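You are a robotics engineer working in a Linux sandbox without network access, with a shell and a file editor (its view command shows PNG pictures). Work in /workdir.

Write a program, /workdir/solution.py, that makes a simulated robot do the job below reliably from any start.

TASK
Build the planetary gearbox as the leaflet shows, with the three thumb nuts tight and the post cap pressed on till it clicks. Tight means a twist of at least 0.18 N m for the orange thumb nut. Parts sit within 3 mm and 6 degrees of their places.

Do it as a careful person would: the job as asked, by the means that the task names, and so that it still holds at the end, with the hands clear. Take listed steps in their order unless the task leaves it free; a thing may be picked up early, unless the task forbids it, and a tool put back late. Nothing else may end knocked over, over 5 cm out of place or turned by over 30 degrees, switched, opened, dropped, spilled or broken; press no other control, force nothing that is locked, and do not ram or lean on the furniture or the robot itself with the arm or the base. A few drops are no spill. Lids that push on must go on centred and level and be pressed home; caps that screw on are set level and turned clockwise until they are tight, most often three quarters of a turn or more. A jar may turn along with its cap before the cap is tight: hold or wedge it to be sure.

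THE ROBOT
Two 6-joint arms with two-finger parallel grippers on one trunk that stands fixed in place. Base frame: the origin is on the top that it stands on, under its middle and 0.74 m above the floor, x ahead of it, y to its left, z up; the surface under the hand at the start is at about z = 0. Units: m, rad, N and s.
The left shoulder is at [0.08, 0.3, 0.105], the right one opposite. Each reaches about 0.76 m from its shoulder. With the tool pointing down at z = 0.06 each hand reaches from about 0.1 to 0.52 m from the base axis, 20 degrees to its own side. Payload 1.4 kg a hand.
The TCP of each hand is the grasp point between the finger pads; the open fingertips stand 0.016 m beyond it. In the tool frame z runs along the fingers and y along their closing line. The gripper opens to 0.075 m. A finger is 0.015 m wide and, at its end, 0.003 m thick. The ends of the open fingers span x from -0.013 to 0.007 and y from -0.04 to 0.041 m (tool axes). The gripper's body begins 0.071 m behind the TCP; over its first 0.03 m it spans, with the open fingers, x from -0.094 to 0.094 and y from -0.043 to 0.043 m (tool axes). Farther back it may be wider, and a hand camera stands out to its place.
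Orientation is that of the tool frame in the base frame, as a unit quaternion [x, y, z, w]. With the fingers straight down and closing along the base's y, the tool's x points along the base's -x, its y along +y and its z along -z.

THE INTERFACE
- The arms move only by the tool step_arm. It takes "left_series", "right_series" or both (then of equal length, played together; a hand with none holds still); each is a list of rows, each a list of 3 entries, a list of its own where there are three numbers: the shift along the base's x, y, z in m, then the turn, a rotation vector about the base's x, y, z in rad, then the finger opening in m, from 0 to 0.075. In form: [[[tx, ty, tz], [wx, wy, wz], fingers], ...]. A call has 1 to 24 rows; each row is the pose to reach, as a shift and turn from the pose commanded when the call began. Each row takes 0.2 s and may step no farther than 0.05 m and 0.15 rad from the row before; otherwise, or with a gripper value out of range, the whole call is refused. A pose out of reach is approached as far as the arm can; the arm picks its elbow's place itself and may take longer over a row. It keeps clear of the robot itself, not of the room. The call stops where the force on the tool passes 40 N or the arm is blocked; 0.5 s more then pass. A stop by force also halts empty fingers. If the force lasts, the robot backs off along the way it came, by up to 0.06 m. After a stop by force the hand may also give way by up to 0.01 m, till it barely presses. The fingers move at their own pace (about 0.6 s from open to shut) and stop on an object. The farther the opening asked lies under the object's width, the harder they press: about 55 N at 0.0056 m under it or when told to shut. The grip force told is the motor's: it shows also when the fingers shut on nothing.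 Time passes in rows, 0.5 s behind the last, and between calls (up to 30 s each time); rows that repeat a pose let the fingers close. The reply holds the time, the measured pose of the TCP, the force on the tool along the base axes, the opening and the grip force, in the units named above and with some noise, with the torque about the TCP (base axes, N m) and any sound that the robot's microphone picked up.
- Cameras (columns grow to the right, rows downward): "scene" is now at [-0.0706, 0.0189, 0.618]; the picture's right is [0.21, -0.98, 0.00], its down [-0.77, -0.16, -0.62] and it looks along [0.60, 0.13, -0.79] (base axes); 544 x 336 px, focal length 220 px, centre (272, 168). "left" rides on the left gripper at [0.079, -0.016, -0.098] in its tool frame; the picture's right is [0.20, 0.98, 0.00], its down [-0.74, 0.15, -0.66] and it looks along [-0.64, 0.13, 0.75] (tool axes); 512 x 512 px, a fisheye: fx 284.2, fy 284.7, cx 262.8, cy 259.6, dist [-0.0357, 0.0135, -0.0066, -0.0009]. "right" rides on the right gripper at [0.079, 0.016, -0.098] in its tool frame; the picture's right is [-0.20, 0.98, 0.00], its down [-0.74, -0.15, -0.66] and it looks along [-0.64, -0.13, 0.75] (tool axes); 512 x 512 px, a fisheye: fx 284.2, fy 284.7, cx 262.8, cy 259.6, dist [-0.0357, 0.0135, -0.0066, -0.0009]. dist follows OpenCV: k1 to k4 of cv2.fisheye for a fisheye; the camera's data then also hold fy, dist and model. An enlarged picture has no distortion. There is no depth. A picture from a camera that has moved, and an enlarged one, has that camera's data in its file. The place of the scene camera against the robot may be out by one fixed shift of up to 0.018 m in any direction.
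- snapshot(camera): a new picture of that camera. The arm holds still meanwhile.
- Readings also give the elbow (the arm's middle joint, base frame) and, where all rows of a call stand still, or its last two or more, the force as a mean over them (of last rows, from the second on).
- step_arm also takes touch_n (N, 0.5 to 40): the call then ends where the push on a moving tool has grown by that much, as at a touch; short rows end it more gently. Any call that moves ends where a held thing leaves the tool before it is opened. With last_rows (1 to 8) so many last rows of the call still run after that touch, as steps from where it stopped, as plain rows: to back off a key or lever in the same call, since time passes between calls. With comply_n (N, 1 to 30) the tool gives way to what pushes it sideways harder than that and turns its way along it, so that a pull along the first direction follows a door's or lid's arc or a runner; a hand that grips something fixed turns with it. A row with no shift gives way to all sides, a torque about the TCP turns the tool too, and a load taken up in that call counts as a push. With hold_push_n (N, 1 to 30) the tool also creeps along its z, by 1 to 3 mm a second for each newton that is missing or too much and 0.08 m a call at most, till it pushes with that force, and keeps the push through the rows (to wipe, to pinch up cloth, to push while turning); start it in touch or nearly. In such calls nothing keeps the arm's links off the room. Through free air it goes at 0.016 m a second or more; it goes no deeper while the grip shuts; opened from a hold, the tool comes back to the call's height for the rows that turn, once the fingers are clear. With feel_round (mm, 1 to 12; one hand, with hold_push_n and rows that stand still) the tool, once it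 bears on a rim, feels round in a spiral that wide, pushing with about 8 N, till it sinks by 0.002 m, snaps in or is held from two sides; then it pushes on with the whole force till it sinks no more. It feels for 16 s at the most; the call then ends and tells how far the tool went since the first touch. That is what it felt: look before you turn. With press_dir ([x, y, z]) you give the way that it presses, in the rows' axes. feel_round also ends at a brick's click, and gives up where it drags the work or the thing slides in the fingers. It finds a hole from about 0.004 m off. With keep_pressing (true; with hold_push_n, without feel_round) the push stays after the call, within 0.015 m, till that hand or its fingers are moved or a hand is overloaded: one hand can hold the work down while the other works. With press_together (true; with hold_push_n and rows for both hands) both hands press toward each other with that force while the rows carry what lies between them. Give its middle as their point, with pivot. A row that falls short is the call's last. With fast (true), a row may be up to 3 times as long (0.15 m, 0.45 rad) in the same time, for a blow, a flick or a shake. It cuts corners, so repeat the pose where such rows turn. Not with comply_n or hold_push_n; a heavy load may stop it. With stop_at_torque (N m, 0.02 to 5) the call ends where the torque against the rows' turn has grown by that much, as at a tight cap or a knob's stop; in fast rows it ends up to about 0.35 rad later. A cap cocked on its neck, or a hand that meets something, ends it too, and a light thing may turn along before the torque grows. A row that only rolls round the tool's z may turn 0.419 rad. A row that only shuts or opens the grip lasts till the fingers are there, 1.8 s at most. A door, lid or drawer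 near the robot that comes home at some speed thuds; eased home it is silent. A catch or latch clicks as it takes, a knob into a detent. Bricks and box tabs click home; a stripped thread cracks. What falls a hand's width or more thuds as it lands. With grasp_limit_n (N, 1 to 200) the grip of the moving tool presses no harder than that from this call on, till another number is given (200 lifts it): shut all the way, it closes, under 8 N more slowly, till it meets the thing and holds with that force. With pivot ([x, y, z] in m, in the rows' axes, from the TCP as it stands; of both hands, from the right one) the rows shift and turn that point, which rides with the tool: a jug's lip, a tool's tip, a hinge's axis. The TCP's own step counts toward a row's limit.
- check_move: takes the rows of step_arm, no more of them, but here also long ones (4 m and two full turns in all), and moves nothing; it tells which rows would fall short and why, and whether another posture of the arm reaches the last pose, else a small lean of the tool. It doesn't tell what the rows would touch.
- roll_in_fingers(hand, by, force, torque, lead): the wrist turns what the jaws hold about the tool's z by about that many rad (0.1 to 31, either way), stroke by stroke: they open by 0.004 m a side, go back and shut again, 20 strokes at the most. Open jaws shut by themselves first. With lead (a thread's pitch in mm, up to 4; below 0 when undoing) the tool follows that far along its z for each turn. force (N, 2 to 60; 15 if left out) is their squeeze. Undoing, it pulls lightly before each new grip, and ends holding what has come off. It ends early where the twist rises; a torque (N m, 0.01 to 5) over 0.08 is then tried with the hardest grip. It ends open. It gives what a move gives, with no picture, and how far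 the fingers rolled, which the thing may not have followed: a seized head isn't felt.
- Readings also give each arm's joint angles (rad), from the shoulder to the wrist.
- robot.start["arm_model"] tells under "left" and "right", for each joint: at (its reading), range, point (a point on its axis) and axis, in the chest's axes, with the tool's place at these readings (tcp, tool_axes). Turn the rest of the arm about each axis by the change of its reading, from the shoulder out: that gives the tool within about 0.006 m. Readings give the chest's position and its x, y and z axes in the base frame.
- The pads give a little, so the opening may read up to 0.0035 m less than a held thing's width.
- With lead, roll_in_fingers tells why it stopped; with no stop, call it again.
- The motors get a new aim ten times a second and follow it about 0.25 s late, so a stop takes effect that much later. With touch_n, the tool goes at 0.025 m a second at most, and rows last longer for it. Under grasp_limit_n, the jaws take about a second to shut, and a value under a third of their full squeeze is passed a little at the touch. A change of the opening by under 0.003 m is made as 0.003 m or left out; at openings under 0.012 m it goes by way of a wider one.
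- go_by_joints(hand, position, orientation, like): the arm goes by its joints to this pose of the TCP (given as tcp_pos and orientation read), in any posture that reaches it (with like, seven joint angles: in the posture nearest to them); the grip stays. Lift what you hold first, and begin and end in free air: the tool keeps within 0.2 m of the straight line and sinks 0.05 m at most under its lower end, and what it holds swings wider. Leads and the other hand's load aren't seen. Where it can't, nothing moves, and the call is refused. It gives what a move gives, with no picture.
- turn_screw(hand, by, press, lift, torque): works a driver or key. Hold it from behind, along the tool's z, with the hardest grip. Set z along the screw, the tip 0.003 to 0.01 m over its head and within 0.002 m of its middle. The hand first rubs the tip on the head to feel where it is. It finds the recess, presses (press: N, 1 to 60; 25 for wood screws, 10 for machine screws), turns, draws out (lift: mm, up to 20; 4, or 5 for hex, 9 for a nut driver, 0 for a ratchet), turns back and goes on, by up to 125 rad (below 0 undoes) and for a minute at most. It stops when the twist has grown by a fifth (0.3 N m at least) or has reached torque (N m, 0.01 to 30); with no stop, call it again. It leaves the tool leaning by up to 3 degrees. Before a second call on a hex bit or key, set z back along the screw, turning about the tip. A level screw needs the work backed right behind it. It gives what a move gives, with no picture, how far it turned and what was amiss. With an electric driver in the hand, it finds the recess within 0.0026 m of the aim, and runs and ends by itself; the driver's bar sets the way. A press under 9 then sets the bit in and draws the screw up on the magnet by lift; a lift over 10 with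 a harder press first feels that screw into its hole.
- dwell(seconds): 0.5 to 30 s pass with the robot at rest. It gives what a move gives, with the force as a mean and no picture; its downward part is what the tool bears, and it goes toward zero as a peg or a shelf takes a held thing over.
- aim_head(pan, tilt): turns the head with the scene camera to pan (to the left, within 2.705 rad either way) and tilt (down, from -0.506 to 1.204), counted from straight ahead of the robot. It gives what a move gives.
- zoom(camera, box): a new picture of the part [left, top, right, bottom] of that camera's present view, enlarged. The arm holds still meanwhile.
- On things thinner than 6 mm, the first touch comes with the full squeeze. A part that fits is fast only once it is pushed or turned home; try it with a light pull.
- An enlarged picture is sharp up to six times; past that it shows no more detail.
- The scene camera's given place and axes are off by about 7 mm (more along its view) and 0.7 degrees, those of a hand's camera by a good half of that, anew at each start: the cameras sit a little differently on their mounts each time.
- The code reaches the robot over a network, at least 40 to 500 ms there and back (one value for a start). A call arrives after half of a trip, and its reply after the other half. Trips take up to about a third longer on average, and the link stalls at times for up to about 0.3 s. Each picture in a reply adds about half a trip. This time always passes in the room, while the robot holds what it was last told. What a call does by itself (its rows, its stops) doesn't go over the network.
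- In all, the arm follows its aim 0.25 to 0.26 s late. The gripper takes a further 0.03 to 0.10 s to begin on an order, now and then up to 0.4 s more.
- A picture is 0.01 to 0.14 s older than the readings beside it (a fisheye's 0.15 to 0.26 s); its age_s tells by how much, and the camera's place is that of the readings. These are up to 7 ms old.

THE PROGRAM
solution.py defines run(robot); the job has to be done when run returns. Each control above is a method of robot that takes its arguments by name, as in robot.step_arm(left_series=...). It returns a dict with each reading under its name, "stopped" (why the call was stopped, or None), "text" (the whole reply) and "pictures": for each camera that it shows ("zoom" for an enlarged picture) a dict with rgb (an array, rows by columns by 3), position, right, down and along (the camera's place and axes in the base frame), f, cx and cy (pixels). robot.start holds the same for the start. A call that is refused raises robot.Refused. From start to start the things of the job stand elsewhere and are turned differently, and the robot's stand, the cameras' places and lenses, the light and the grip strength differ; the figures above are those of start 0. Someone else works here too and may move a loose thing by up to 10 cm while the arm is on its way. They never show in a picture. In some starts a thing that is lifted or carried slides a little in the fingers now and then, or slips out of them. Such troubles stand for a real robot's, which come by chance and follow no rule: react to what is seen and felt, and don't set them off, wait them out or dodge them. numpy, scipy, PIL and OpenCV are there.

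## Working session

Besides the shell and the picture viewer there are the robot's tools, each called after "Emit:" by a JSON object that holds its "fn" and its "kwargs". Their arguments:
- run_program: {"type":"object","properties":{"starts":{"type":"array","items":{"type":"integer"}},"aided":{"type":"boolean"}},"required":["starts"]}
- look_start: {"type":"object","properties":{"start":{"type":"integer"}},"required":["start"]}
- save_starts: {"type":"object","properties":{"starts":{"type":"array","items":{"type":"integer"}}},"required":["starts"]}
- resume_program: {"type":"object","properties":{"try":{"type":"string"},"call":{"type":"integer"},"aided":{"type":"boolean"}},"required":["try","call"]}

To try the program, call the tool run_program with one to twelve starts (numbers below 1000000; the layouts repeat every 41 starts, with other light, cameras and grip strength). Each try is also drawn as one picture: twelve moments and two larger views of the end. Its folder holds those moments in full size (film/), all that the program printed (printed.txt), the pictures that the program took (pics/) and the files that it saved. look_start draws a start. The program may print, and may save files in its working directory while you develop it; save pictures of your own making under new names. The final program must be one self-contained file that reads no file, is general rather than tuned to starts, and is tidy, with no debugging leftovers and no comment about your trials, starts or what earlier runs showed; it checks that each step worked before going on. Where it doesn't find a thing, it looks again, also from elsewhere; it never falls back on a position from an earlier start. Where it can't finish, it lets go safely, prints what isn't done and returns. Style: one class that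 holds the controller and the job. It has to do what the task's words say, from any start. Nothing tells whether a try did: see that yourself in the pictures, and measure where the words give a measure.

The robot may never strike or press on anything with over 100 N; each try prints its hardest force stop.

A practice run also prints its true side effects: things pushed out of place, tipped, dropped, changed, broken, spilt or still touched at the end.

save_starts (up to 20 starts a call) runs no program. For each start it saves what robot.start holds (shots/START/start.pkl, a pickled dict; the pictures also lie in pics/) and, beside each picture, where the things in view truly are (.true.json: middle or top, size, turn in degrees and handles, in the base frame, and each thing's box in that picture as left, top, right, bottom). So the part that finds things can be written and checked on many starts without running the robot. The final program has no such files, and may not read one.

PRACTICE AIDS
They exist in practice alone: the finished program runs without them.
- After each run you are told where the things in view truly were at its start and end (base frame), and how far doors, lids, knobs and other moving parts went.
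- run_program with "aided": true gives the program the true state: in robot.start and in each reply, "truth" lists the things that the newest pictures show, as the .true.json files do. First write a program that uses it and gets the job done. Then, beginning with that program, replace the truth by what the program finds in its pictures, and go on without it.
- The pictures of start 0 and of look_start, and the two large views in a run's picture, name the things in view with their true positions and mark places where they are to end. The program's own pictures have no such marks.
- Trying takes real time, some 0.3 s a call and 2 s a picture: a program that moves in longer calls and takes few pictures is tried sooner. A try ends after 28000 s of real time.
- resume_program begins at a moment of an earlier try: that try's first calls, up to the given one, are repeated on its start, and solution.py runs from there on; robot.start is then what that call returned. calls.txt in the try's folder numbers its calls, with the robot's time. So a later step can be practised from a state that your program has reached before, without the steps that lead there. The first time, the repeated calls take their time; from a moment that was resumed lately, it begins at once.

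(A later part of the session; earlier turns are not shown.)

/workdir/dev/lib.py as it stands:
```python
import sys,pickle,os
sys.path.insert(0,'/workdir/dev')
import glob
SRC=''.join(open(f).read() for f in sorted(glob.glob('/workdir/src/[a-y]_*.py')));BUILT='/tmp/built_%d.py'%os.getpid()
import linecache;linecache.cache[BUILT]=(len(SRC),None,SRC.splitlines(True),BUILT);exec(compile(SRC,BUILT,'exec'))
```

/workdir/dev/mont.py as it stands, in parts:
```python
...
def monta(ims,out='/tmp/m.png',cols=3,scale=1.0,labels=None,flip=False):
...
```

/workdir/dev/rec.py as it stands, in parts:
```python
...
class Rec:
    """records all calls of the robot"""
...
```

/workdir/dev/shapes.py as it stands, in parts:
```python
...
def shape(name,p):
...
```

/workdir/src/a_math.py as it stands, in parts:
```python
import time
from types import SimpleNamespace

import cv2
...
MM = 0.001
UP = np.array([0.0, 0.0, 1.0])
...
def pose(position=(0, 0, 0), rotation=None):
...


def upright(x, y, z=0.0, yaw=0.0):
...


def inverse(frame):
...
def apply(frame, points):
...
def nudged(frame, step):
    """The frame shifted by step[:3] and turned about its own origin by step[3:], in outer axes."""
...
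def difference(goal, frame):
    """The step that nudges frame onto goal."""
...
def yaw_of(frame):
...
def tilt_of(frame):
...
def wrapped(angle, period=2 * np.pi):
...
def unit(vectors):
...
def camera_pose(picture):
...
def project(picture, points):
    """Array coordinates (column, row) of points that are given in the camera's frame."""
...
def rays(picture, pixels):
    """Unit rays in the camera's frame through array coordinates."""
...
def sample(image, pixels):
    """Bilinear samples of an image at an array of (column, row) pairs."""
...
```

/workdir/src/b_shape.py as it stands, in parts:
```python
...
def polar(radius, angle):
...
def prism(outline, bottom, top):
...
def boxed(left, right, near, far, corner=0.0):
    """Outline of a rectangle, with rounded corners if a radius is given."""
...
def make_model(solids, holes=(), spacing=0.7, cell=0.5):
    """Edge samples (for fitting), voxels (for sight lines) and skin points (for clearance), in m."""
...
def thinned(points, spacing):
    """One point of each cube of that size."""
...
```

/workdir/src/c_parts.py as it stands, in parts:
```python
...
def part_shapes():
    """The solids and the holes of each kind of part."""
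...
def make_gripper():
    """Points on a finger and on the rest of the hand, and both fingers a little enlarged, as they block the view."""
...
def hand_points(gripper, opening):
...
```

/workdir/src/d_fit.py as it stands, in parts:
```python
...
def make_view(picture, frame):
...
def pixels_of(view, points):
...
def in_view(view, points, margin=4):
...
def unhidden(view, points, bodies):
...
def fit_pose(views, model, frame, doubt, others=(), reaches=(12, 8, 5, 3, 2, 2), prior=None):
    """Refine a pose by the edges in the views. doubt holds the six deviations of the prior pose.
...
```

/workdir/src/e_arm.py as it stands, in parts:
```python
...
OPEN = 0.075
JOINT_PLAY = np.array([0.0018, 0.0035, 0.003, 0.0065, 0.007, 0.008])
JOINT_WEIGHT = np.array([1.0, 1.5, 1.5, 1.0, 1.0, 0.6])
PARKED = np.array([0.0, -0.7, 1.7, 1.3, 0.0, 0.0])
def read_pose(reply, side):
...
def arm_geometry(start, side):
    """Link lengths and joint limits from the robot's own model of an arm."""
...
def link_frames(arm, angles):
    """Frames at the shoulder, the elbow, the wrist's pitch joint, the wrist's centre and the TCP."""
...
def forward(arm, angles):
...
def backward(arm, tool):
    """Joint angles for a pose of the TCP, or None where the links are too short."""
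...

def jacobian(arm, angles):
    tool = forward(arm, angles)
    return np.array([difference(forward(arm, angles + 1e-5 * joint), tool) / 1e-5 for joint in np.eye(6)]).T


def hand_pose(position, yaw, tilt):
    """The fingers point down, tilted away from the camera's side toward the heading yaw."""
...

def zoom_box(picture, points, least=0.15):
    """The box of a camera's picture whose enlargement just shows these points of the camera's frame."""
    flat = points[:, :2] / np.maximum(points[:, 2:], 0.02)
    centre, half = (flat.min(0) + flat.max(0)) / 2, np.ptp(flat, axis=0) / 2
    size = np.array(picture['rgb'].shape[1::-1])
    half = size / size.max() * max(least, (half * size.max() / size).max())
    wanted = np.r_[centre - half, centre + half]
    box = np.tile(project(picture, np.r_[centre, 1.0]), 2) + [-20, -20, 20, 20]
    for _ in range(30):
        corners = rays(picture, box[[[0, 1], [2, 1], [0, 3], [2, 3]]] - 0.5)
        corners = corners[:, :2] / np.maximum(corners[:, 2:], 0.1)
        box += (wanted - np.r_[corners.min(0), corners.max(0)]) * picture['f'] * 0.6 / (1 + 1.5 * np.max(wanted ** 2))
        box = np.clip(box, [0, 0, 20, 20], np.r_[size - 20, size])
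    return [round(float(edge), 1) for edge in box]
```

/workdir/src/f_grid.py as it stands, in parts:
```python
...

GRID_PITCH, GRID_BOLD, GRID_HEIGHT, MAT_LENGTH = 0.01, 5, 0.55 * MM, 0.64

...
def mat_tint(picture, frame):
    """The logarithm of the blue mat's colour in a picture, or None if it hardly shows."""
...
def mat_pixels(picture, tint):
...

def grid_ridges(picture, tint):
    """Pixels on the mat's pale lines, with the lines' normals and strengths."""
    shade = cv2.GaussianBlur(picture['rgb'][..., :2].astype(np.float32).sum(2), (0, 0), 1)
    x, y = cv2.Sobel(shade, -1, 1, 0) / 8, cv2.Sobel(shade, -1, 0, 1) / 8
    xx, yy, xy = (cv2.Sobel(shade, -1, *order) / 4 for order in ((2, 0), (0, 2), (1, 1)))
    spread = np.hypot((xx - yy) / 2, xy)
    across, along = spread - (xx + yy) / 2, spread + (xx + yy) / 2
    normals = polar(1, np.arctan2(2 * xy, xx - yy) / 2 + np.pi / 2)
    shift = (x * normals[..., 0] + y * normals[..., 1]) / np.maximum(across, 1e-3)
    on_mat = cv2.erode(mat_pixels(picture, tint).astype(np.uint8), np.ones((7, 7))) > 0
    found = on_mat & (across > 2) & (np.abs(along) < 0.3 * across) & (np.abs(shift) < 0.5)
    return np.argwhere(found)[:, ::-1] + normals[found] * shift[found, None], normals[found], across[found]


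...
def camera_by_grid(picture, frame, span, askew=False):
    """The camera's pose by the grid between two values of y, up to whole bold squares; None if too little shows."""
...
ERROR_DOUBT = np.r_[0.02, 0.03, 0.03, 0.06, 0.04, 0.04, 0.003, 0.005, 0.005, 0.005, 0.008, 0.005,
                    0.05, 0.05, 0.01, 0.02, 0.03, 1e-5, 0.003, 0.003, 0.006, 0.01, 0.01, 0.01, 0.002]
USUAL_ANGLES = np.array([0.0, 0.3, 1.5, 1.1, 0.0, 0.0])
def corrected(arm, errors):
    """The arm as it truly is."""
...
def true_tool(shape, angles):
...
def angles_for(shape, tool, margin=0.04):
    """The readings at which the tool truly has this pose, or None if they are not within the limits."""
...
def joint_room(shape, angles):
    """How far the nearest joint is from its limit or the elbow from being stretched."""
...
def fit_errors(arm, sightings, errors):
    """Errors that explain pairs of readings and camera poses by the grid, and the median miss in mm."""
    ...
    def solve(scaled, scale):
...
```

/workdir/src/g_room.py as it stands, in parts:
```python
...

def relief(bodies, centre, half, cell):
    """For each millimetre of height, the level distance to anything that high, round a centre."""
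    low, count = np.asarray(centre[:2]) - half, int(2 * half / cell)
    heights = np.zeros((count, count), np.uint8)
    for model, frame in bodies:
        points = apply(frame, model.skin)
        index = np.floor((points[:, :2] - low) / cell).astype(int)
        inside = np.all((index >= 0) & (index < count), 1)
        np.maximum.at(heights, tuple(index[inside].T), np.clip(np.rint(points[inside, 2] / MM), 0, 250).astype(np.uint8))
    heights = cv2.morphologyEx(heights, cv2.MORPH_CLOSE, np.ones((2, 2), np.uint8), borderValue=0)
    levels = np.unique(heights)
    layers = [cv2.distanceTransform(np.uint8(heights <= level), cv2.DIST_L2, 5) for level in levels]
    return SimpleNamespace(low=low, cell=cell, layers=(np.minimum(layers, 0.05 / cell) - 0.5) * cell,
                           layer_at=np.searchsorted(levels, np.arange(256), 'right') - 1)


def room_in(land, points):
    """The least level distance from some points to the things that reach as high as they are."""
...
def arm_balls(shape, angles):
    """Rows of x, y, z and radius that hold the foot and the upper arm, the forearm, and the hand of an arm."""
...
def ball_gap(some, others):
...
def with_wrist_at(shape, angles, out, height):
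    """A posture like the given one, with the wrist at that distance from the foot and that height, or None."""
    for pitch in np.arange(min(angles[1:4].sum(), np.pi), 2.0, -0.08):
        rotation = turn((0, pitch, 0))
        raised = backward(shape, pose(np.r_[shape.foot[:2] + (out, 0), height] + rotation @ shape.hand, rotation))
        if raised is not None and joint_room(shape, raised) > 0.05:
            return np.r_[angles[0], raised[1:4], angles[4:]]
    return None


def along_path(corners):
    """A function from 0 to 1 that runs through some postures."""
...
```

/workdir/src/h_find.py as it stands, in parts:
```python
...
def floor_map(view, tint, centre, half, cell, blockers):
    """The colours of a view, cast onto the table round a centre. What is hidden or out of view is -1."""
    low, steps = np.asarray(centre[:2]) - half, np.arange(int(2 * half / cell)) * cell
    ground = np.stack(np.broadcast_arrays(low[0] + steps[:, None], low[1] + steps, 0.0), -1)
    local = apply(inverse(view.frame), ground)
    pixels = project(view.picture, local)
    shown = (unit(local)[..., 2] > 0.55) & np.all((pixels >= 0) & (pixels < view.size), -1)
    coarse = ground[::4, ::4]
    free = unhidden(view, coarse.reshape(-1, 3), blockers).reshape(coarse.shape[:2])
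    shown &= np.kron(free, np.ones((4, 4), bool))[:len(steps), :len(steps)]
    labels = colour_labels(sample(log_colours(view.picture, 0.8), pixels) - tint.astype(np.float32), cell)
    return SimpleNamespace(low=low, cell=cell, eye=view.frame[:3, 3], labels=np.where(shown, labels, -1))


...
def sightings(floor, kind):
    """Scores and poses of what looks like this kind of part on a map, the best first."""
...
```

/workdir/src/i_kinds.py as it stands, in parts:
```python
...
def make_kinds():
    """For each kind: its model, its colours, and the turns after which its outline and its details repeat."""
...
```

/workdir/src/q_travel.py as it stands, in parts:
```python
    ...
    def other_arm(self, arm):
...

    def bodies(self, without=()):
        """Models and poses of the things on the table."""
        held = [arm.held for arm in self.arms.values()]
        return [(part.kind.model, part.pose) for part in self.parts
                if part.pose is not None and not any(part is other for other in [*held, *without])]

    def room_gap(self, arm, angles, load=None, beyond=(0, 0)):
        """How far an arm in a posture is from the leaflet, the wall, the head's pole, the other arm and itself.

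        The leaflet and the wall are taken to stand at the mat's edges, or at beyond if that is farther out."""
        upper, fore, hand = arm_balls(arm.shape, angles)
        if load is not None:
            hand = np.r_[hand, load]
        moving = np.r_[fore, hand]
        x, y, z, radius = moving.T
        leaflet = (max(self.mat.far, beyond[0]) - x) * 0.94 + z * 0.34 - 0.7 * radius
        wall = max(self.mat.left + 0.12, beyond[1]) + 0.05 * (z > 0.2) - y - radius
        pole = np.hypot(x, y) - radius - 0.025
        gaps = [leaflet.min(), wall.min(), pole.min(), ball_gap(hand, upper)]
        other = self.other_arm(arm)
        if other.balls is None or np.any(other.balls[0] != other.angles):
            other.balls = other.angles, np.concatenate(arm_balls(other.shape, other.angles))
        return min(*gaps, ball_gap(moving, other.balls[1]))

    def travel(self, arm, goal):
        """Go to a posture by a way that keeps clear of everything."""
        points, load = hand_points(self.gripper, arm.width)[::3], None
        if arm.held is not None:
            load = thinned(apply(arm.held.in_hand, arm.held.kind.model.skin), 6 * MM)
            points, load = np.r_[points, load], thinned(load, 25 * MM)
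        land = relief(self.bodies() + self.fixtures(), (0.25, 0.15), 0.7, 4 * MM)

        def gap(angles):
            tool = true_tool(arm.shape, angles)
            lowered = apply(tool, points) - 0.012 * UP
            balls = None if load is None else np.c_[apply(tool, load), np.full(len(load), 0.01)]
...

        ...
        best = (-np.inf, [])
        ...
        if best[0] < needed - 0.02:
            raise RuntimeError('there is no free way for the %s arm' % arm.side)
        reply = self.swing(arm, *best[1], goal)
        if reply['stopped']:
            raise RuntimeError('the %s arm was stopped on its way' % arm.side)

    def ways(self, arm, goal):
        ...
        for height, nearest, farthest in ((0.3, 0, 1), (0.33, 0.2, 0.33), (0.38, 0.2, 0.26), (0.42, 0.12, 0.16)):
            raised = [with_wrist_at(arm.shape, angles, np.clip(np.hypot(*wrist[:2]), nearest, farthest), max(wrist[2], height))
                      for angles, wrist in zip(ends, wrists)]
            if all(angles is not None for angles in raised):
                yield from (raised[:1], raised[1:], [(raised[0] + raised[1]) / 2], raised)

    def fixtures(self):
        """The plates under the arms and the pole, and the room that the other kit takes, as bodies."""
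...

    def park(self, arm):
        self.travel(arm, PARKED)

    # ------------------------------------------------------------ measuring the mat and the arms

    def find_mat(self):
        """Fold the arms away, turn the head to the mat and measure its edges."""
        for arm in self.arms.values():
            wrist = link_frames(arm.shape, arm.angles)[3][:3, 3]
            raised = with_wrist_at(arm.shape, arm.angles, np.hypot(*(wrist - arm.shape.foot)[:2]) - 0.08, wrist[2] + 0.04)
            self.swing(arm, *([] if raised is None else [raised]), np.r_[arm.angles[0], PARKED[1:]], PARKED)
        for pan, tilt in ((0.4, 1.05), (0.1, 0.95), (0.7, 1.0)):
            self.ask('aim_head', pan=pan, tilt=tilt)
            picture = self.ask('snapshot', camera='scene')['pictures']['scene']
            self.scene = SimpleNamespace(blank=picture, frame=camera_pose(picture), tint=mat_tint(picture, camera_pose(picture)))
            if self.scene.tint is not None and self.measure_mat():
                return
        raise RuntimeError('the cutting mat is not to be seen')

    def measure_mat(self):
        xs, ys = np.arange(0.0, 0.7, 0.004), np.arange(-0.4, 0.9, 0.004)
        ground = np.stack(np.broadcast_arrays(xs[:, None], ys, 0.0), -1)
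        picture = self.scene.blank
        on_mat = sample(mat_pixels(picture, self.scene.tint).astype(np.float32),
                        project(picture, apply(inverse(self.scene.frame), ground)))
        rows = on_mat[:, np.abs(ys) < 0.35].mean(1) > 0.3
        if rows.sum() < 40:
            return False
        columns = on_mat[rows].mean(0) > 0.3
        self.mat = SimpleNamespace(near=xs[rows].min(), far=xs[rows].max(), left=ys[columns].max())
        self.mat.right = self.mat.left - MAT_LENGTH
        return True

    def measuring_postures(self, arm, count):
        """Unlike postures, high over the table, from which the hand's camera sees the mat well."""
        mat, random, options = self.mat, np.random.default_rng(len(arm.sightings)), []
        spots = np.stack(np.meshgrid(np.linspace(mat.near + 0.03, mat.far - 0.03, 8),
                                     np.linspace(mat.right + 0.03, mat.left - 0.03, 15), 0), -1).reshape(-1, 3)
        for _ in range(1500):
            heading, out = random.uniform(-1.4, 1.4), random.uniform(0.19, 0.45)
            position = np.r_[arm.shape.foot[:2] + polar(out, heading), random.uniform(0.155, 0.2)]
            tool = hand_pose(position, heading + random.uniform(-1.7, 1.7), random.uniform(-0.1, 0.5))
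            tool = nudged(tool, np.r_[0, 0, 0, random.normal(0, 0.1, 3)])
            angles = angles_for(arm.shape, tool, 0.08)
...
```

```bash
cd /workdir; cat > /tmp/v.py <<'E'
exec(open('/workdir/dev/lib.py').read())
from mont import monta
S=pickle.load(open('data/surveys.pkl','rb'));K=make_kinds();ims=[];lab=[]
for n,d in S.items():
    m=d['mat'];arm=d['leftarm']
    xs,ys=np.arange(0.0,0.7,0.002),np.arange(-0.4,0.9,0.002)
    g=np.stack(np.broadcast_arrays(xs[:,None],ys,0.0),-1);yes=np.zeros(g.shape[:2]);cnt=yes.copy();acc=np.zeros((*yes.shape,3))
    for pic,fr in d['left']:
        l=apply(inverse(fr),g);px=project(pic,l);ok=(unit(l)[...,2]>0.68)&(l[...,1]<0.02*l[...,2])&(np.linalg.norm(l,axis=2)<0.55)
        yes+=ok*sample(mat_pixels(pic,arm.tint).astype(np.float32),px);cnt+=ok;acc+=ok[...,None]*sample(pic['rgb'],px)
    rows=yes[:,np.abs(ys-(m.left-0.32))<0.28].sum(1)/(cnt[:,np.abs(ys-(m.left-0.32))<0.28].sum(1)+1)>0.35
    cols=yes[rows].sum(0)/(cnt[rows].sum(0)+1)>0.35
    P=np.array([[*(apply(p,K[k].dots).max(0)[:2])] for k,p in d['parts']])
    print(n,np.round([m.near,m.far,m.left],3),np.round([xs[rows].min(),xs[rows].max(),ys[cols].max()],3),'parts beyond far/left',np.round(P.max(0)-[xs[rows].max(),ys[cols].max()],3))
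    if n[9:] in('1','52','3','47'): ims.append(np.uint8(acc/np.maximum(cnt,1)[...,None])[::-1,::-1]);lab.append(n)
monta(ims,cols=2,labels=lab)
E
python /tmp/v.py
```

```text
011_start1 [0.156 0.488 0.332] [0.154 0.488 0.332] parts beyond far/left [-0.059  0.036]
011_start10 [0.232 0.584 0.592] [0.2   0.538 0.58 ] parts beyond far/left [-0.016  0.022]
011_start2 [0.112 0.444 0.376] [0.108 0.444 0.382] parts beyond far/left [-0.021  0.001]
011_start3 [0.148 0.492 0.64 ] [0.166 0.502 0.632] parts beyond far/left [-0.021  0.026]
012_start45 [0.208 0.54  0.608] [0.198 0.534 0.582] parts beyond far/left [-0.001  0.019]
012_start46 [0.164 0.512 0.54 ] [0.158 0.494 0.53 ] parts beyond far/left [-0.01   0.027]
012_start47 [0.176 0.528 0.34 ] [0.152 0.488 0.33 ] parts beyond far/left [-0.04   0.003]
012_start49 [0.212 0.544 0.38 ] [0.208 0.54  0.378] parts beyond far/left [-0.005  0.057]
012_start52 [0.208 0.544 0.584] [0.206 0.542 0.578] parts beyond far/left [0.066 0.056]
012_start54 [0.204 0.536 0.376] [0.202 0.538 0.378] parts beyond far/left [-0.041  0.051]
012_start55 [0.224 0.564 0.576] [0.208 0.544 0.582] parts beyond far/left [-0.03   0.028]
```

View /tmp/m.png

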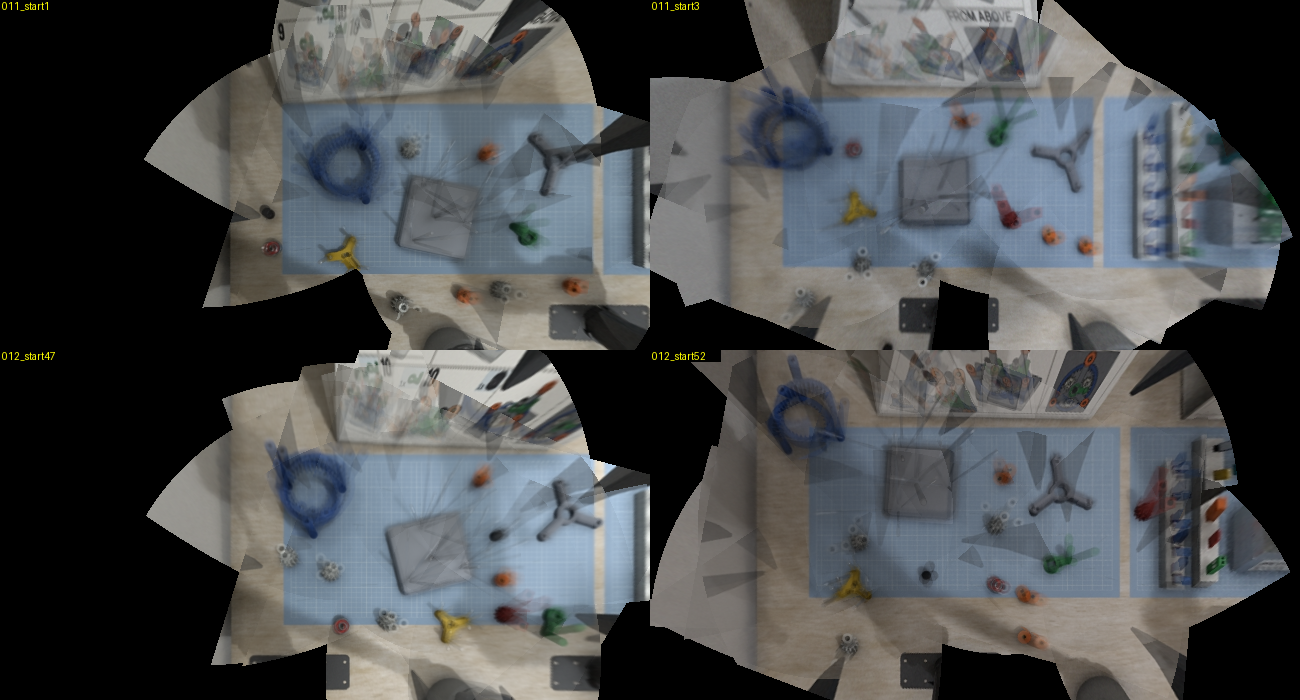

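```bash
cd /workdir; cat > src/i_kinds.py <<'E'


# ---------------------------------------------------------------- the kinds of parts and the leaflet's steps

FULL = 2 * np.pi
AROUND, BOTH_WAYS = np.arange(24) * FULL / 24, (0, np.pi)
TILTS = (0.15, 0.0, 0.3, 0.45, 0.6)
# Name, place on the base, height of the seat and height at which the part meets its pin; in mm.
STEPS = [('bearing', (0, 0), 10, POST_TOP), ('carrier', (0, 0), 19, POST_TOP), ('ring', (0, 0), 10, STUD_TOP),
         *[('planet', pin, 26.5, 19 + PIN_TOP) for pin in PINS], ('sun', (0, 0), 26.5, POST_TOP),
         ('cover', (0, 0), 58, STUD_TOP), *[('nut', stud, 66, STUD_TOP) for stud in STUDS],
         ('crank', (0, 0), 67.5, POST_TOP), ('cap', (0, 0), 76.5, POST_TOP)]


def grip_places():
    """For each kind: the spot between the pads, the hand's heading, the width, the fingertips' height and a cost."""
    def round_grips(width, floor):
        return [((0, 0), yaw, width, floor, 0) for yaw in AROUND]

    def across_arms(radius, phase, cost):
        return [(polar(radius, arm), arm + way, 16, 1.3, cost) for arm in THIRDS + phase for way in BOTH_WAYS]

    return {
        'base': [], 'bearing': round_grips(30, 1.5), 'planet': round_grips(18, 15.5), 'sun': round_grips(23, 29),
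        'nut': round_grips(25.5, 5.5), 'cap': round_grips(20, 3), 'cover': across_arms(32, 0, 0),
        'carrier': [(polar(-12, arm), arm + np.pi / 2 + way, 52, 1.3, 0) for arm in THIRDS for way in BOTH_WAYS]
        + across_arms(20, np.pi, 0.8),
        'ring': [(polar(49.85, at), at + np.pi / 2 + way, 12.7, 18, 0) for at in np.radians(np.arange(5, 360, 10))
                 if abs(wrapped(at - THIRDS[0], FULL / 3)) > 0.4 for way in BOTH_WAYS],
        'crank': [((0, 0), yaw + way, 31, 1.5, 0.3 * abs(yaw)) for yaw in np.linspace(-0.6, 0.6, 7) for way in BOTH_WAYS]}


def make_grip(spot, yaw, width, floor, cost, tilt):
    """A grip, with the tool's pose in the part's frame."""
    rotation, pinch = hand_pose((0, 0, 0), yaw, tilt)[:3, :3], np.array([0.5 + 5 * tilt, 0, 12])
    height = floor + 3.5 * np.cos(tilt) + (7 - pinch[0]) * np.sin(tilt)
    return SimpleNamespace(tool=pose((np.r_[spot, height] - rotation @ pinch) * MM, rotation), width=width * MM,
                           cost=cost + 1.5 * abs(tilt - TILTS[0]))


def make_kinds():
    """What is known of each kind of part. Its outline repeats after one turn, and its details after another."""
    plain, third = ['plain', 'dark'], FULL / 3
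    looks = {'base': (plain, 20, FULL / 4, FULL), 'bearing': (['red', *plain], 1, 0, 0),
             'carrier': (['yellow', 'plain'], 3, third, third), 'ring': (['blue'], 3, third, third),
             'planet': (plain, 7, 0, FULL / 12), 'sun': (['red'], 8, 0, FULL / 4), 'cover': (plain, 4, third, third),
             'nut': (['orange'], 4, 0, 0), 'crank': (['green'], 3, FULL, FULL), 'cap': (['dark'], 7, 0, 0)}
    trials = {'base': [upright(0, 9 * MM, 0, yaw) @ upright(0, -9 * MM) for yaw in AROUND[::6]],
              **{name: [upright(0, 0, 0, k * FULL / 36) for k in range(count)] for name, count in (('planet', 3), ('sun', 9))},
              'nut': [np.eye(4), upright(0, 0, 0, FULL / 28)]}
    kinds, places = {}, grip_places()
    for name, shape in part_shapes().items():
        colours, thinnest, outline_period, period = looks[name]
        model = make_model(*shape)
        kinds[name] = SimpleNamespace(
            name=name, model=model, colours=colours, thinnest=thinnest * MM, outline_period=outline_period,
            period=period, trials=trials.get(name, [np.eye(4)]), dots=thinned(model.skin, 1.4 * MM),
            area=model.voxels.any(0).sum() * model.cell ** 2, height=model.points[:, 2].max(),
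            radius=np.linalg.norm(model.points[:, :2], axis=1).max(),
            grips=[make_grip(*place, tilt) for place in places[name] for tilt in TILTS])
    return kinds


def copies(kind, frame):
    """The poses in which a part looks just as it does in this one."""
    yaws = np.arange(0, FULL - 0.01, kind.period) if kind.period else AROUND
    return [frame @ upright(0, 0, 0, yaw) for yaw in yaws]


def copy_like(kind, frame, other):
    """The copy of a pose that is turned most like another pose."""
    yaw = yaw_of(inverse(frame) @ other)
    return frame @ upright(0, 0, 0, yaw - wrapped(yaw, kind.period) if kind.period else yaw)


def raised(frame, height):
    return pose(height * UP) @ frame


def apart(frame, other):
    return np.linalg.norm(frame[:3, 3] - other[:3, 3])
E
python - <<'E'
import re
s=open('/workdir/src/f_grid.py').read()
s=s.replace("0.55 * MM, 0.64","0.55 * MM, 0.62")
s=s.replace('''def grid_ridges(''','''def mat_edges(views, tint):
    """The near, far and left edge of the mat and its right end, by the votes of some views; None if it is not found."""
    xs, ys = np.arange(0.0, 0.7, 0.003), np.arange(-0.4, 0.9, 0.003)
    ground = np.stack(np.broadcast_arrays(xs[:, None], ys, 0.0), -1)
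    votes, seen = np.zeros((2, len(xs), len(ys)))
    for view in views:
        shown = in_view(view, ground)
        if view.picture.get('model') == 'fisheye':
            shown &= in_clear_view(apply(inverse(view.frame), ground), 0.55)
        votes += shown * sample(mat_pixels(view.picture, tint).astype(np.float32), pixels_of(view, ground))
        seen += shown
    middle = np.abs(ys) < 0.33
    rows = votes[:, middle].sum(1) / (seen[:, middle].sum(1) + 20) > 0.3
    columns = votes[rows].sum(0) / (seen[rows].sum(0) + 20) > 0.3
    if rows.sum() < 60 or not columns.any():
        return None
    left = ys[columns].max()
    return SimpleNamespace(near=xs[rows].min(), far=xs[rows].max(), left=left, right=left - MAT_LENGTH)


def in_clear_view(points, farthest):
    """Whether points in a hand camera's frame are near enough and show ahead of the fingers."""
    return (unit(points)[..., 2] > 0.7) & (points[..., 1] < 0.05 * points[..., 2]) & (np.linalg.norm(points, axis=-1) < farthest)


def grid_ridges(''')
open('/workdir/src/f_grid.py','w').write(s)
s=open('/workdir/src/h_find.py').read()
s=s.replace("""    free = unhidden(view, coarse.reshape(-1, 3), blockers).reshape(coarse.shape[:2])
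    shown &= np.kron(free, np.ones((4, 4), bool))[:len(steps), :len(steps)]
""","""    free = np.uint8(unhidden(view, coarse.reshape(-1, 3), blockers).reshape(coarse.shape[:2]))
    shown &= cv2.erode(free, np.ones((2, 2)), anchor=(0, 0)).repeat(4, 0).repeat(4, 1)[:len(steps), :len(steps)] > 0
""")
open('/workdir/src/h_find.py','w').write(s)
E
cat > src/p_class.py <<'E'


class Setback(Exception):
    """A move or a step did not go as planned."""


class GearboxBuilder:
    """Measures the arms and the parts, then puts the gearbox together in the leaflet's order."""

    def __init__(self, robot):
        self.robot = robot
        self.arms = {}
        for side in ('left', 'right'):
            nominal = arm_geometry(robot.start, side)
            angles = backward(nominal, read_pose(robot.start, side))
            self.arms[side] = SimpleNamespace(
                side=side, nominal=nominal, shape=corrected(nominal, np.zeros(len(ERROR_DOUBT))), angles=angles,
                aim=angles.copy(), goal=None, ways=np.zeros(6), opening=OPEN, width=OPEN, held=None, tint=None,
                balls=None, blank=robot.start['pictures'][side])
        self.gripper, self.kinds = make_gripper(), make_kinds()
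        self.plate = make_model([prism(boxed(-40, 40, -105, 105), 0, 12)], cell=2.0, spacing=5)
        self.flange = make_model([rod(60, 0, 30)], cell=2.0, spacing=5)
        self.other_kit = make_model([prism(boxed(-340, 0, -200, -80), 0, 36), prism(boxed(-340, 0, -400, -200), 0, 100)],
                                    cell=2.0, spacing=20)
        self.random = np.random.default_rng(1)
        self.mat = self.base = self.grid_shift = None
        self.loose, self.mounted, self.spoilt = [], [], []

    # ------------------------------------------------------------ moving an arm

    def ask(self, name, **arguments):
        reply = getattr(self.robot, name)(**arguments)
        for side, arm in self.arms.items():
            if side + '_tcp_pos' in reply:
                angles = backward(arm.nominal, read_pose(reply, side))
                arm.angles = arm.angles if angles is None else angles
                arm.width = reply[side + '_width']
        return reply

    def tool(self, arm):
        return true_tool(arm.shape, arm.angles)

    def posture(self, arm, tool):
        angles = angles_for(arm.shape, tool, 0.0)
        if angles is None:
            raise Setback('a pose is out of reach')
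        return angles

    def command(self, arm, aims, may_stop=False, **options):
        """Play a series of commanded joint angles. Returns the last reply."""
        for first in range(0, len(aims), 24):
            begin = forward(arm.nominal, arm.aim)
            steps = [difference(forward(arm.nominal, aim), begin).tolist() for aim in aims[first:first + 24]]
            rows = [[step[:3], step[3:], float(arm.opening)] for step in steps]
            reply = self.ask('step_arm', **{arm.side + '_series': rows}, **options)
            arm.aim = aims[first:first + 24][-1]
            if reply['stopped'] or 'as far as the arm can' in reply['text']:
                arm.aim = arm.angles.copy()
                if not may_stop:
                    raise Setback('the %s arm was stopped: %s' % (arm.side, reply['text'].splitlines()[0]))
                break
        return reply

    def follow(self, arm, path, **options):
        """Run the joints through a series of readings, leading each by its friction."""
        lead, anchor, aims = arm.aim - arm.angles, arm.angles, []
        for angles, onward in zip(path, [*path[1:], path[-1]]):
            way = np.sign(onward - anchor) * (np.abs(onward - anchor) > 0.0004)
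            lead = np.where(way == 0, lead, way * np.clip(way * lead, JOINT_PLAY, 1.5 * JOINT_PLAY))
            anchor = np.where(way == 0, anchor, onward)
            aims.append(angles + lead)
        arm.goal, arm.ways = true_tool(arm.shape, path[-1]), np.sign(lead)
        return self.command(arm, aims, **options)

    def paced(self, arm, posture_at, pace=1.0):
        """Readings along a path, a function of 0 to 1, spaced as rows that start and end gently."""
        shares = np.linspace(0, 1, 41)
        tools = [forward(arm.nominal, posture_at(share)) for share in shares]
        steps = np.array([difference(*pair) for pair in zip(tools[1:], tools)])
        lengths = np.maximum(np.linalg.norm(steps[:, :3], axis=1) / 0.04, np.linalg.norm(steps[:, 3:], axis=1) / 0.115)
        covered = np.r_[0, np.cumsum(lengths / pace + 1e-6)]
        count = int(np.ceil(covered[-1])) + 2
        speeds = np.minimum(np.minimum(np.arange(count) + 1, count - np.arange(count)), 3.0)
        marks = np.r_[0, np.cumsum(speeds)] / speeds.sum() * covered[-1]
        return [posture_at(share) for share in np.interp(marks, covered, shares)]

    def swing(self, arm, *corners):
        """Move the joints evenly from posture to posture."""
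        return self.follow(arm, self.paced(arm, along_path([arm.angles, *corners])))

    def glide(self, arm, goal, pace=0.25, **options):
        """Move the tool along a straight line."""
        begin = self.tool(arm)
        step = difference(goal, begin)
        return self.follow(arm, self.paced(arm, lambda share: self.posture(arm, nudged(begin, share * step)), pace), **options)

    def creep(self, arm, goal, gains=(1, 1, 1), **options):
        """One short step that also makes up for the last step's miss, which is measured at the held part."""
        point = np.zeros(3) if arm.held is None else arm.held.in_hand[:3, 3]
        miss = np.clip((apply(arm.goal, point) - apply(self.tool(arm), point)) * gains, -1.5 * MM, 1.5 * MM)
        step = self.posture(arm, goal) - self.posture(arm, arm.goal)
        step[:3] += np.linalg.solve(jacobian(arm.shape, arm.angles, point)[:3, :3], miss)
        ways = np.where((np.abs(step) > 0.0006) & (np.arange(6) < 3), np.sign(step), arm.ways)
        begin = arm.aim + (ways - arm.ways) * 0.4 * JOINT_PLAY
        arm.goal, arm.ways = goal, ways
        rows = max(2, int(np.abs(step).max() / 0.012) + 1)
        return self.command(arm, [begin + step * (row + 1) / rows for row in range(rows)], **options)

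    def set_fingers(self, arm, opening):
        if opening != arm.opening:
            arm.opening = opening
            self.command(arm, [arm.aim])

    def view(self, arm, centre=None, half=0.05):
        """A picture of a hand's camera; with a centre, enlarged to show that much on each side of it."""
        if centre is None:
            picture = self.ask('snapshot', camera=arm.side)['pictures'][arm.side]
        else:
            local = apply(inverse(self.tool(arm) @ arm.shape.camera), centre)
            picture = self.ask('zoom', camera=arm.side, box=zoom_box(arm.blank, local, half))['pictures']['zoom']
        arm.angles = backward(arm.nominal, camera_pose(picture) @ inverse(arm.nominal.camera))
        return make_view(picture, self.tool(arm) @ arm.shape.camera)

    def rest(self):
        """Wait until the pictures show the arm standing still."""
        self.ask('dwell', seconds=0.5)
E
python - <<'E'
s=open('/workdir/src/e_arm.py').read()
s=s.replace('''def jacobian(arm, angles):
    tool = forward(arm, angles)
    return np.array([difference(forward(arm, angles + 1e-5 * joint), tool) / 1e-5 for joint in np.eye(6)]).T
''','''def jacobian(shape, angles, point):
    """How a point that rides with the tool shifts and turns with each joint."""
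    frames = [true_tool(shape, angles + 1e-5 * joint) @ pose(point) for joint in np.eye(7, 6)]
    return np.array([difference(frame, frames[6]) / 1e-5 for frame in frames[:6]]).T
''')
a=s.index("def zoom_box")
s=s[:a]+'''def zoom_box(picture, point, half):
    """The box of a hand camera's picture whose enlargement shows that much round a point of the camera's frame."""
    depth = max(point[2], 0.3 * np.linalg.norm(point))
    centre, half = point[:2] / depth, min(half * np.linalg.norm(point) / depth ** 2, 0.8)
    size, wanted = np.array(picture['rgb'].shape[1::-1]), np.r_[centre - half, centre + half]
    box = np.tile(project(picture, np.r_[centre, 1.0]), 2) + [-20, -20, 20, 20]
    for _ in range(30):
        corners = rays(picture, box[[[0, 1], [2, 1], [0, 3], [2, 3]]] - 0.5)
        corners = corners[:, :2] / np.maximum(corners[:, 2:], 0.1)
        box += (wanted - np.r_[corners.min(0), corners.max(0)]) * picture['f'] * 0.6 / (1 + 1.5 * np.max(wanted ** 2))
        box = np.clip(box, [0, 0, 20, 20], np.r_[size - 20, size])
        box[2:] = np.maximum(box[2:], box[:2] + 20)
    return [round(float(edge), 1) for edge in box]
'''
open('/workdir/src/e_arm.py','w').write(s)

s=open('/workdir/src/q_travel.py').read()
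a=s.index("    def bodies(");b=s.index("    def room_gap")
s=s[:a]+'''    def bodies(self, without=None):
        """Models and poses of the known things on the table."""
        parts = [self.base, *self.mounted, *self.loose]
        return [(part.kind.model, part.pose) for part in parts if part is not None and part is not without]

'''+s[b:]
a=s.index("    def room_gap");b=s.index("    def travel")
s=s[:a]+'''    def room_gap(self, arm, angles, load=None):
        """How far an arm in a posture is from the leaflet, the wall, the head's pole, the other arm and itself."""
        upper, fore, hand = arm_balls(arm.shape, angles)
        if load is not None:
            hand = np.r_[hand, load]
        moving = np.r_[upper[-3:], fore, hand]
        x, y, z, radius = moving.T
        leaflet = (self.mat.far - x) * 0.94 + z * 0.34 - 0.7 * radius
        wall = self.mat.left + 0.105 - y - radius
        pole = np.hypot(x, y) - radius - 0.025
        gaps = [leaflet.min(), wall.min(), pole.min(), ball_gap(hand, upper)]
        other = self.other_arm(arm)
        if other.balls is None or np.abs(other.balls[0] - other.angles).max() > 0.01:
            other.balls = other.angles, np.concatenate(arm_balls(other.shape, other.angles))
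        return min(*gaps, ball_gap(moving, other.balls[1]))

'''+s[b:]
s=s.replace("""        points, load = hand_points(self.gripper, arm.width)[::3], None
""","""        if np.abs(self.other_arm(arm).angles - PARKED).max() > 0.1 and goal is not PARKED:
            self.travel(self.other_arm(arm), PARKED)
        points, load = hand_points(self.gripper, arm.width)[::3], None
""")
s=s.replace("""            raise RuntimeError('there is no free way for the %s arm' % arm.side)
        reply = self.swing(arm, *best[1], goal)
        if reply['stopped']:
            raise RuntimeError('the %s arm was stopped on its way' % arm.side)
""","""            raise Setback('there is no free way for the %s arm' % arm.side)
        self.swing(arm, *best[1], goal)
""")
s=s.replace("raised = [with_wrist_at","lifted = [with_wrist_at").replace("for angles in raised):","for angles in lifted):").replace("yield from (raised[:1], raised[1:], [(raised[0] + raised[1]) / 2], raised)","yield from (lifted[:1], lifted[1:], [(lifted[0] + lifted[1]) / 2], lifted)")
a=s.index("    def park(")
s=s[:a]+'''    # ------------------------------------------------------------ measuring the mat and the arms

    def find_mat(self):
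        """Fold the arms away, turn the head to the mat and take its edges, on the safe side."""
        for arm in self.arms.values():
            wrist = link_frames(arm.shape, arm.angles)[3][:3, 3]
            lifted = with_wrist_at(arm.shape, arm.angles, np.hypot(*(wrist - arm.shape.foot)[:2]) - 0.08, wrist[2] + 0.04)
            self.swing(arm, *([] if lifted is None else [lifted]), np.r_[arm.angles[0], PARKED[1:]], PARKED)
        for pan, tilt in ((0.4, 1.05), (0.1, 0.95), (0.7, 1.0)):
            self.ask('aim_head', pan=pan, tilt=tilt)
            picture = self.ask('snapshot', camera='scene')['pictures']['scene']
            tint = mat_tint(picture, camera_pose(picture))
            self.mat = None if tint is None else mat_edges([make_view(picture, camera_pose(picture))], tint)
            if self.mat is not None:
                self.mat.far, self.mat.left = self.mat.far - 0.03, self.mat.left - 0.02
                return
        raise Setback('the cutting mat is not to be seen')

    def lookouts(self, arm, spots, farthest, count=1500):
        """Free postures high over the table, and for each which of the spots its camera shows well."""
        postures, shown = [], []
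        for _ in range(count):
            heading, out = self.random.uniform(-1.9, 1.9), self.random.uniform(0.19, 0.47)
            position = np.r_[arm.shape.foot[:2] + polar(out, heading), self.random.uniform(0.155, 0.2)]
            tool = hand_pose(position, heading + self.random.uniform(-1.8, 1.8), self.random.uniform(-0.1, 0.5))
            tool = nudged(tool, np.r_[0, 0, 0, self.random.normal(0, 0.1, 3)])
            angles = angles_for(arm.shape, tool, 0.08)
            if angles is None or position[1] < self.mat.right - 0.03:
                continue
            seen = in_clear_view(apply(inverse(tool @ arm.shape.camera), spots), farthest)
            if seen.any() and self.room_gap(arm, angles) > 0.03:
                postures.append(angles)
                shown.append(seen)
        return np.reshape(postures, (-1, 6)), np.reshape(shown, (-1, len(spots)))

    def measuring_postures(self, arm, count):
        """A tour of unlike postures from which the hand's camera sees the mat well."""
        mat = self.mat
        postures, shown = self.lookouts(arm, table_spots(mat.near + 0.03, mat.far, mat.right + 0.03, mat.left), 0.4, 2000)
        postures, chosen = postures[shown.sum(1) >= 20], [USUAL_ANGLES]
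        for _ in range(min(count, len(postures))):
            novelty = np.linalg.norm((postures[:, None] - chosen) * (1.5, 1, 1, 1, 1.5, 0.6), axis=2).min(1)
            chosen.append(postures[np.argmax(novelty)])
        tour, chosen = [arm.angles], chosen[1:]
        while chosen:
            tour.append(chosen.pop(np.argmin(np.linalg.norm((np.array(chosen) - tour[-1]) * JOINT_WEIGHT, axis=1))))
        return tour[1:]

    def calibrate(self, arm):
        """Learn from pictures of the grid how an arm and its camera truly stand."""
        span, errors, taken = (self.mat.right + 0.03, self.mat.left + 0.07), np.zeros(len(ERROR_DOUBT)), []
        for _ in range(3):
            for angles in self.measuring_postures(arm, 12):
                with suppress(Setback):
                    self.travel(arm, angles)
                    self.rest()
                    taken.append(SimpleNamespace(picture=self.view(arm).picture, angles=arm.angles, seen=None))
            for askew in (True, False):
                for shot in taken:
                    if shot.seen is None:
                        shape = corrected(arm.nominal, errors)
                        shot.seen = camera_by_grid(shot.picture, true_tool(shape, shot.angles) @ shape.camera, span, askew)
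                pairs = [(shot.angles, shot.seen) for shot in taken if shot.seen is not None]
                if pairs:
                    errors, miss = fit_errors(arm.nominal, pairs, errors)
            if len(pairs) >= 9 and miss < 1.2:
                break
        else:
            raise Setback('the %s arm could not be measured against the mat' % arm.side)
        if self.grid_shift is None:
            self.grid_shift = errors[12:14].copy()
        errors[12:14] = wrapped(errors[12:14] - self.grid_shift, GRID_PITCH * GRID_BOLD)
        arm.shape = corrected(arm.nominal, errors)
        views = [make_view(shot.picture, true_tool(arm.shape, shot.angles) @ arm.shape.camera) for shot in taken]
        arm.tint = np.median([tint for tint in (mat_tint(view.picture, view.frame) for view in views) if tint is not None], 0)
        if arm.side == 'left':
            self.mat = mat_edges(views, arm.tint) or self.mat
'''
open('/workdir/src/q_travel.py','w').write(s)
s=open('/workdir/src/g_room.py').read()
s=s.replace("def relief(",'''def table_spots(near, far, right, left):
    return np.stack(np.meshgrid(np.arange(near, far, 0.035), np.arange(right, left, 0.035), 0), -1).reshape(-1, 3)


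def relief(''').replace("raised = backward","lifted = backward").replace("if raised is not None and joint_room(shape, raised)","if lifted is not None and joint_room(shape, lifted)").replace("raised[1:4]","lifted[1:4]")
open('/workdir/src/g_room.py','w').write(s)
s=open('/workdir/src/a_math.py').read()
s=s.replace("import time\nfrom types","import time\nfrom contextlib import suppress\nfrom types")
open('/workdir/src/a_math.py','w').write(s)
E
cat > src/r_look.py <<'E'

    # ------------------------------------------------------------ finding the parts

    def fingers(self, arm):
        """The fingers as bodies that block the camera's view."""
        return [(model, self.tool(arm) @ pose((0, side * arm.width / 2, 0)))
                for model, side in zip(self.gripper.blockers, (1, -1))]

    def blockers(self, arm, without=None):
        """All that is known to block a hand camera's view."""
        held = [] if arm.held in (None, without) else [(arm.held.kind.model, self.tool(arm) @ arm.held.in_hand)]
        return self.fingers(arm) + held + self.bodies(without)

    def examine(self, arm, kind, guess, part=None):
        """Look closely where a part is thought to stand. Returns its pose, or None if it is not there."""
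        view = self.view(arm, apply(guess, kind.height / 2 * UP), max(0.05, kind.radius + 0.02))
        others = self.blockers(arm, part)
        floor = floor_map(view, arm.tint, guess[:3, 3], kind.radius + 0.07, 1.2 * MM, others)
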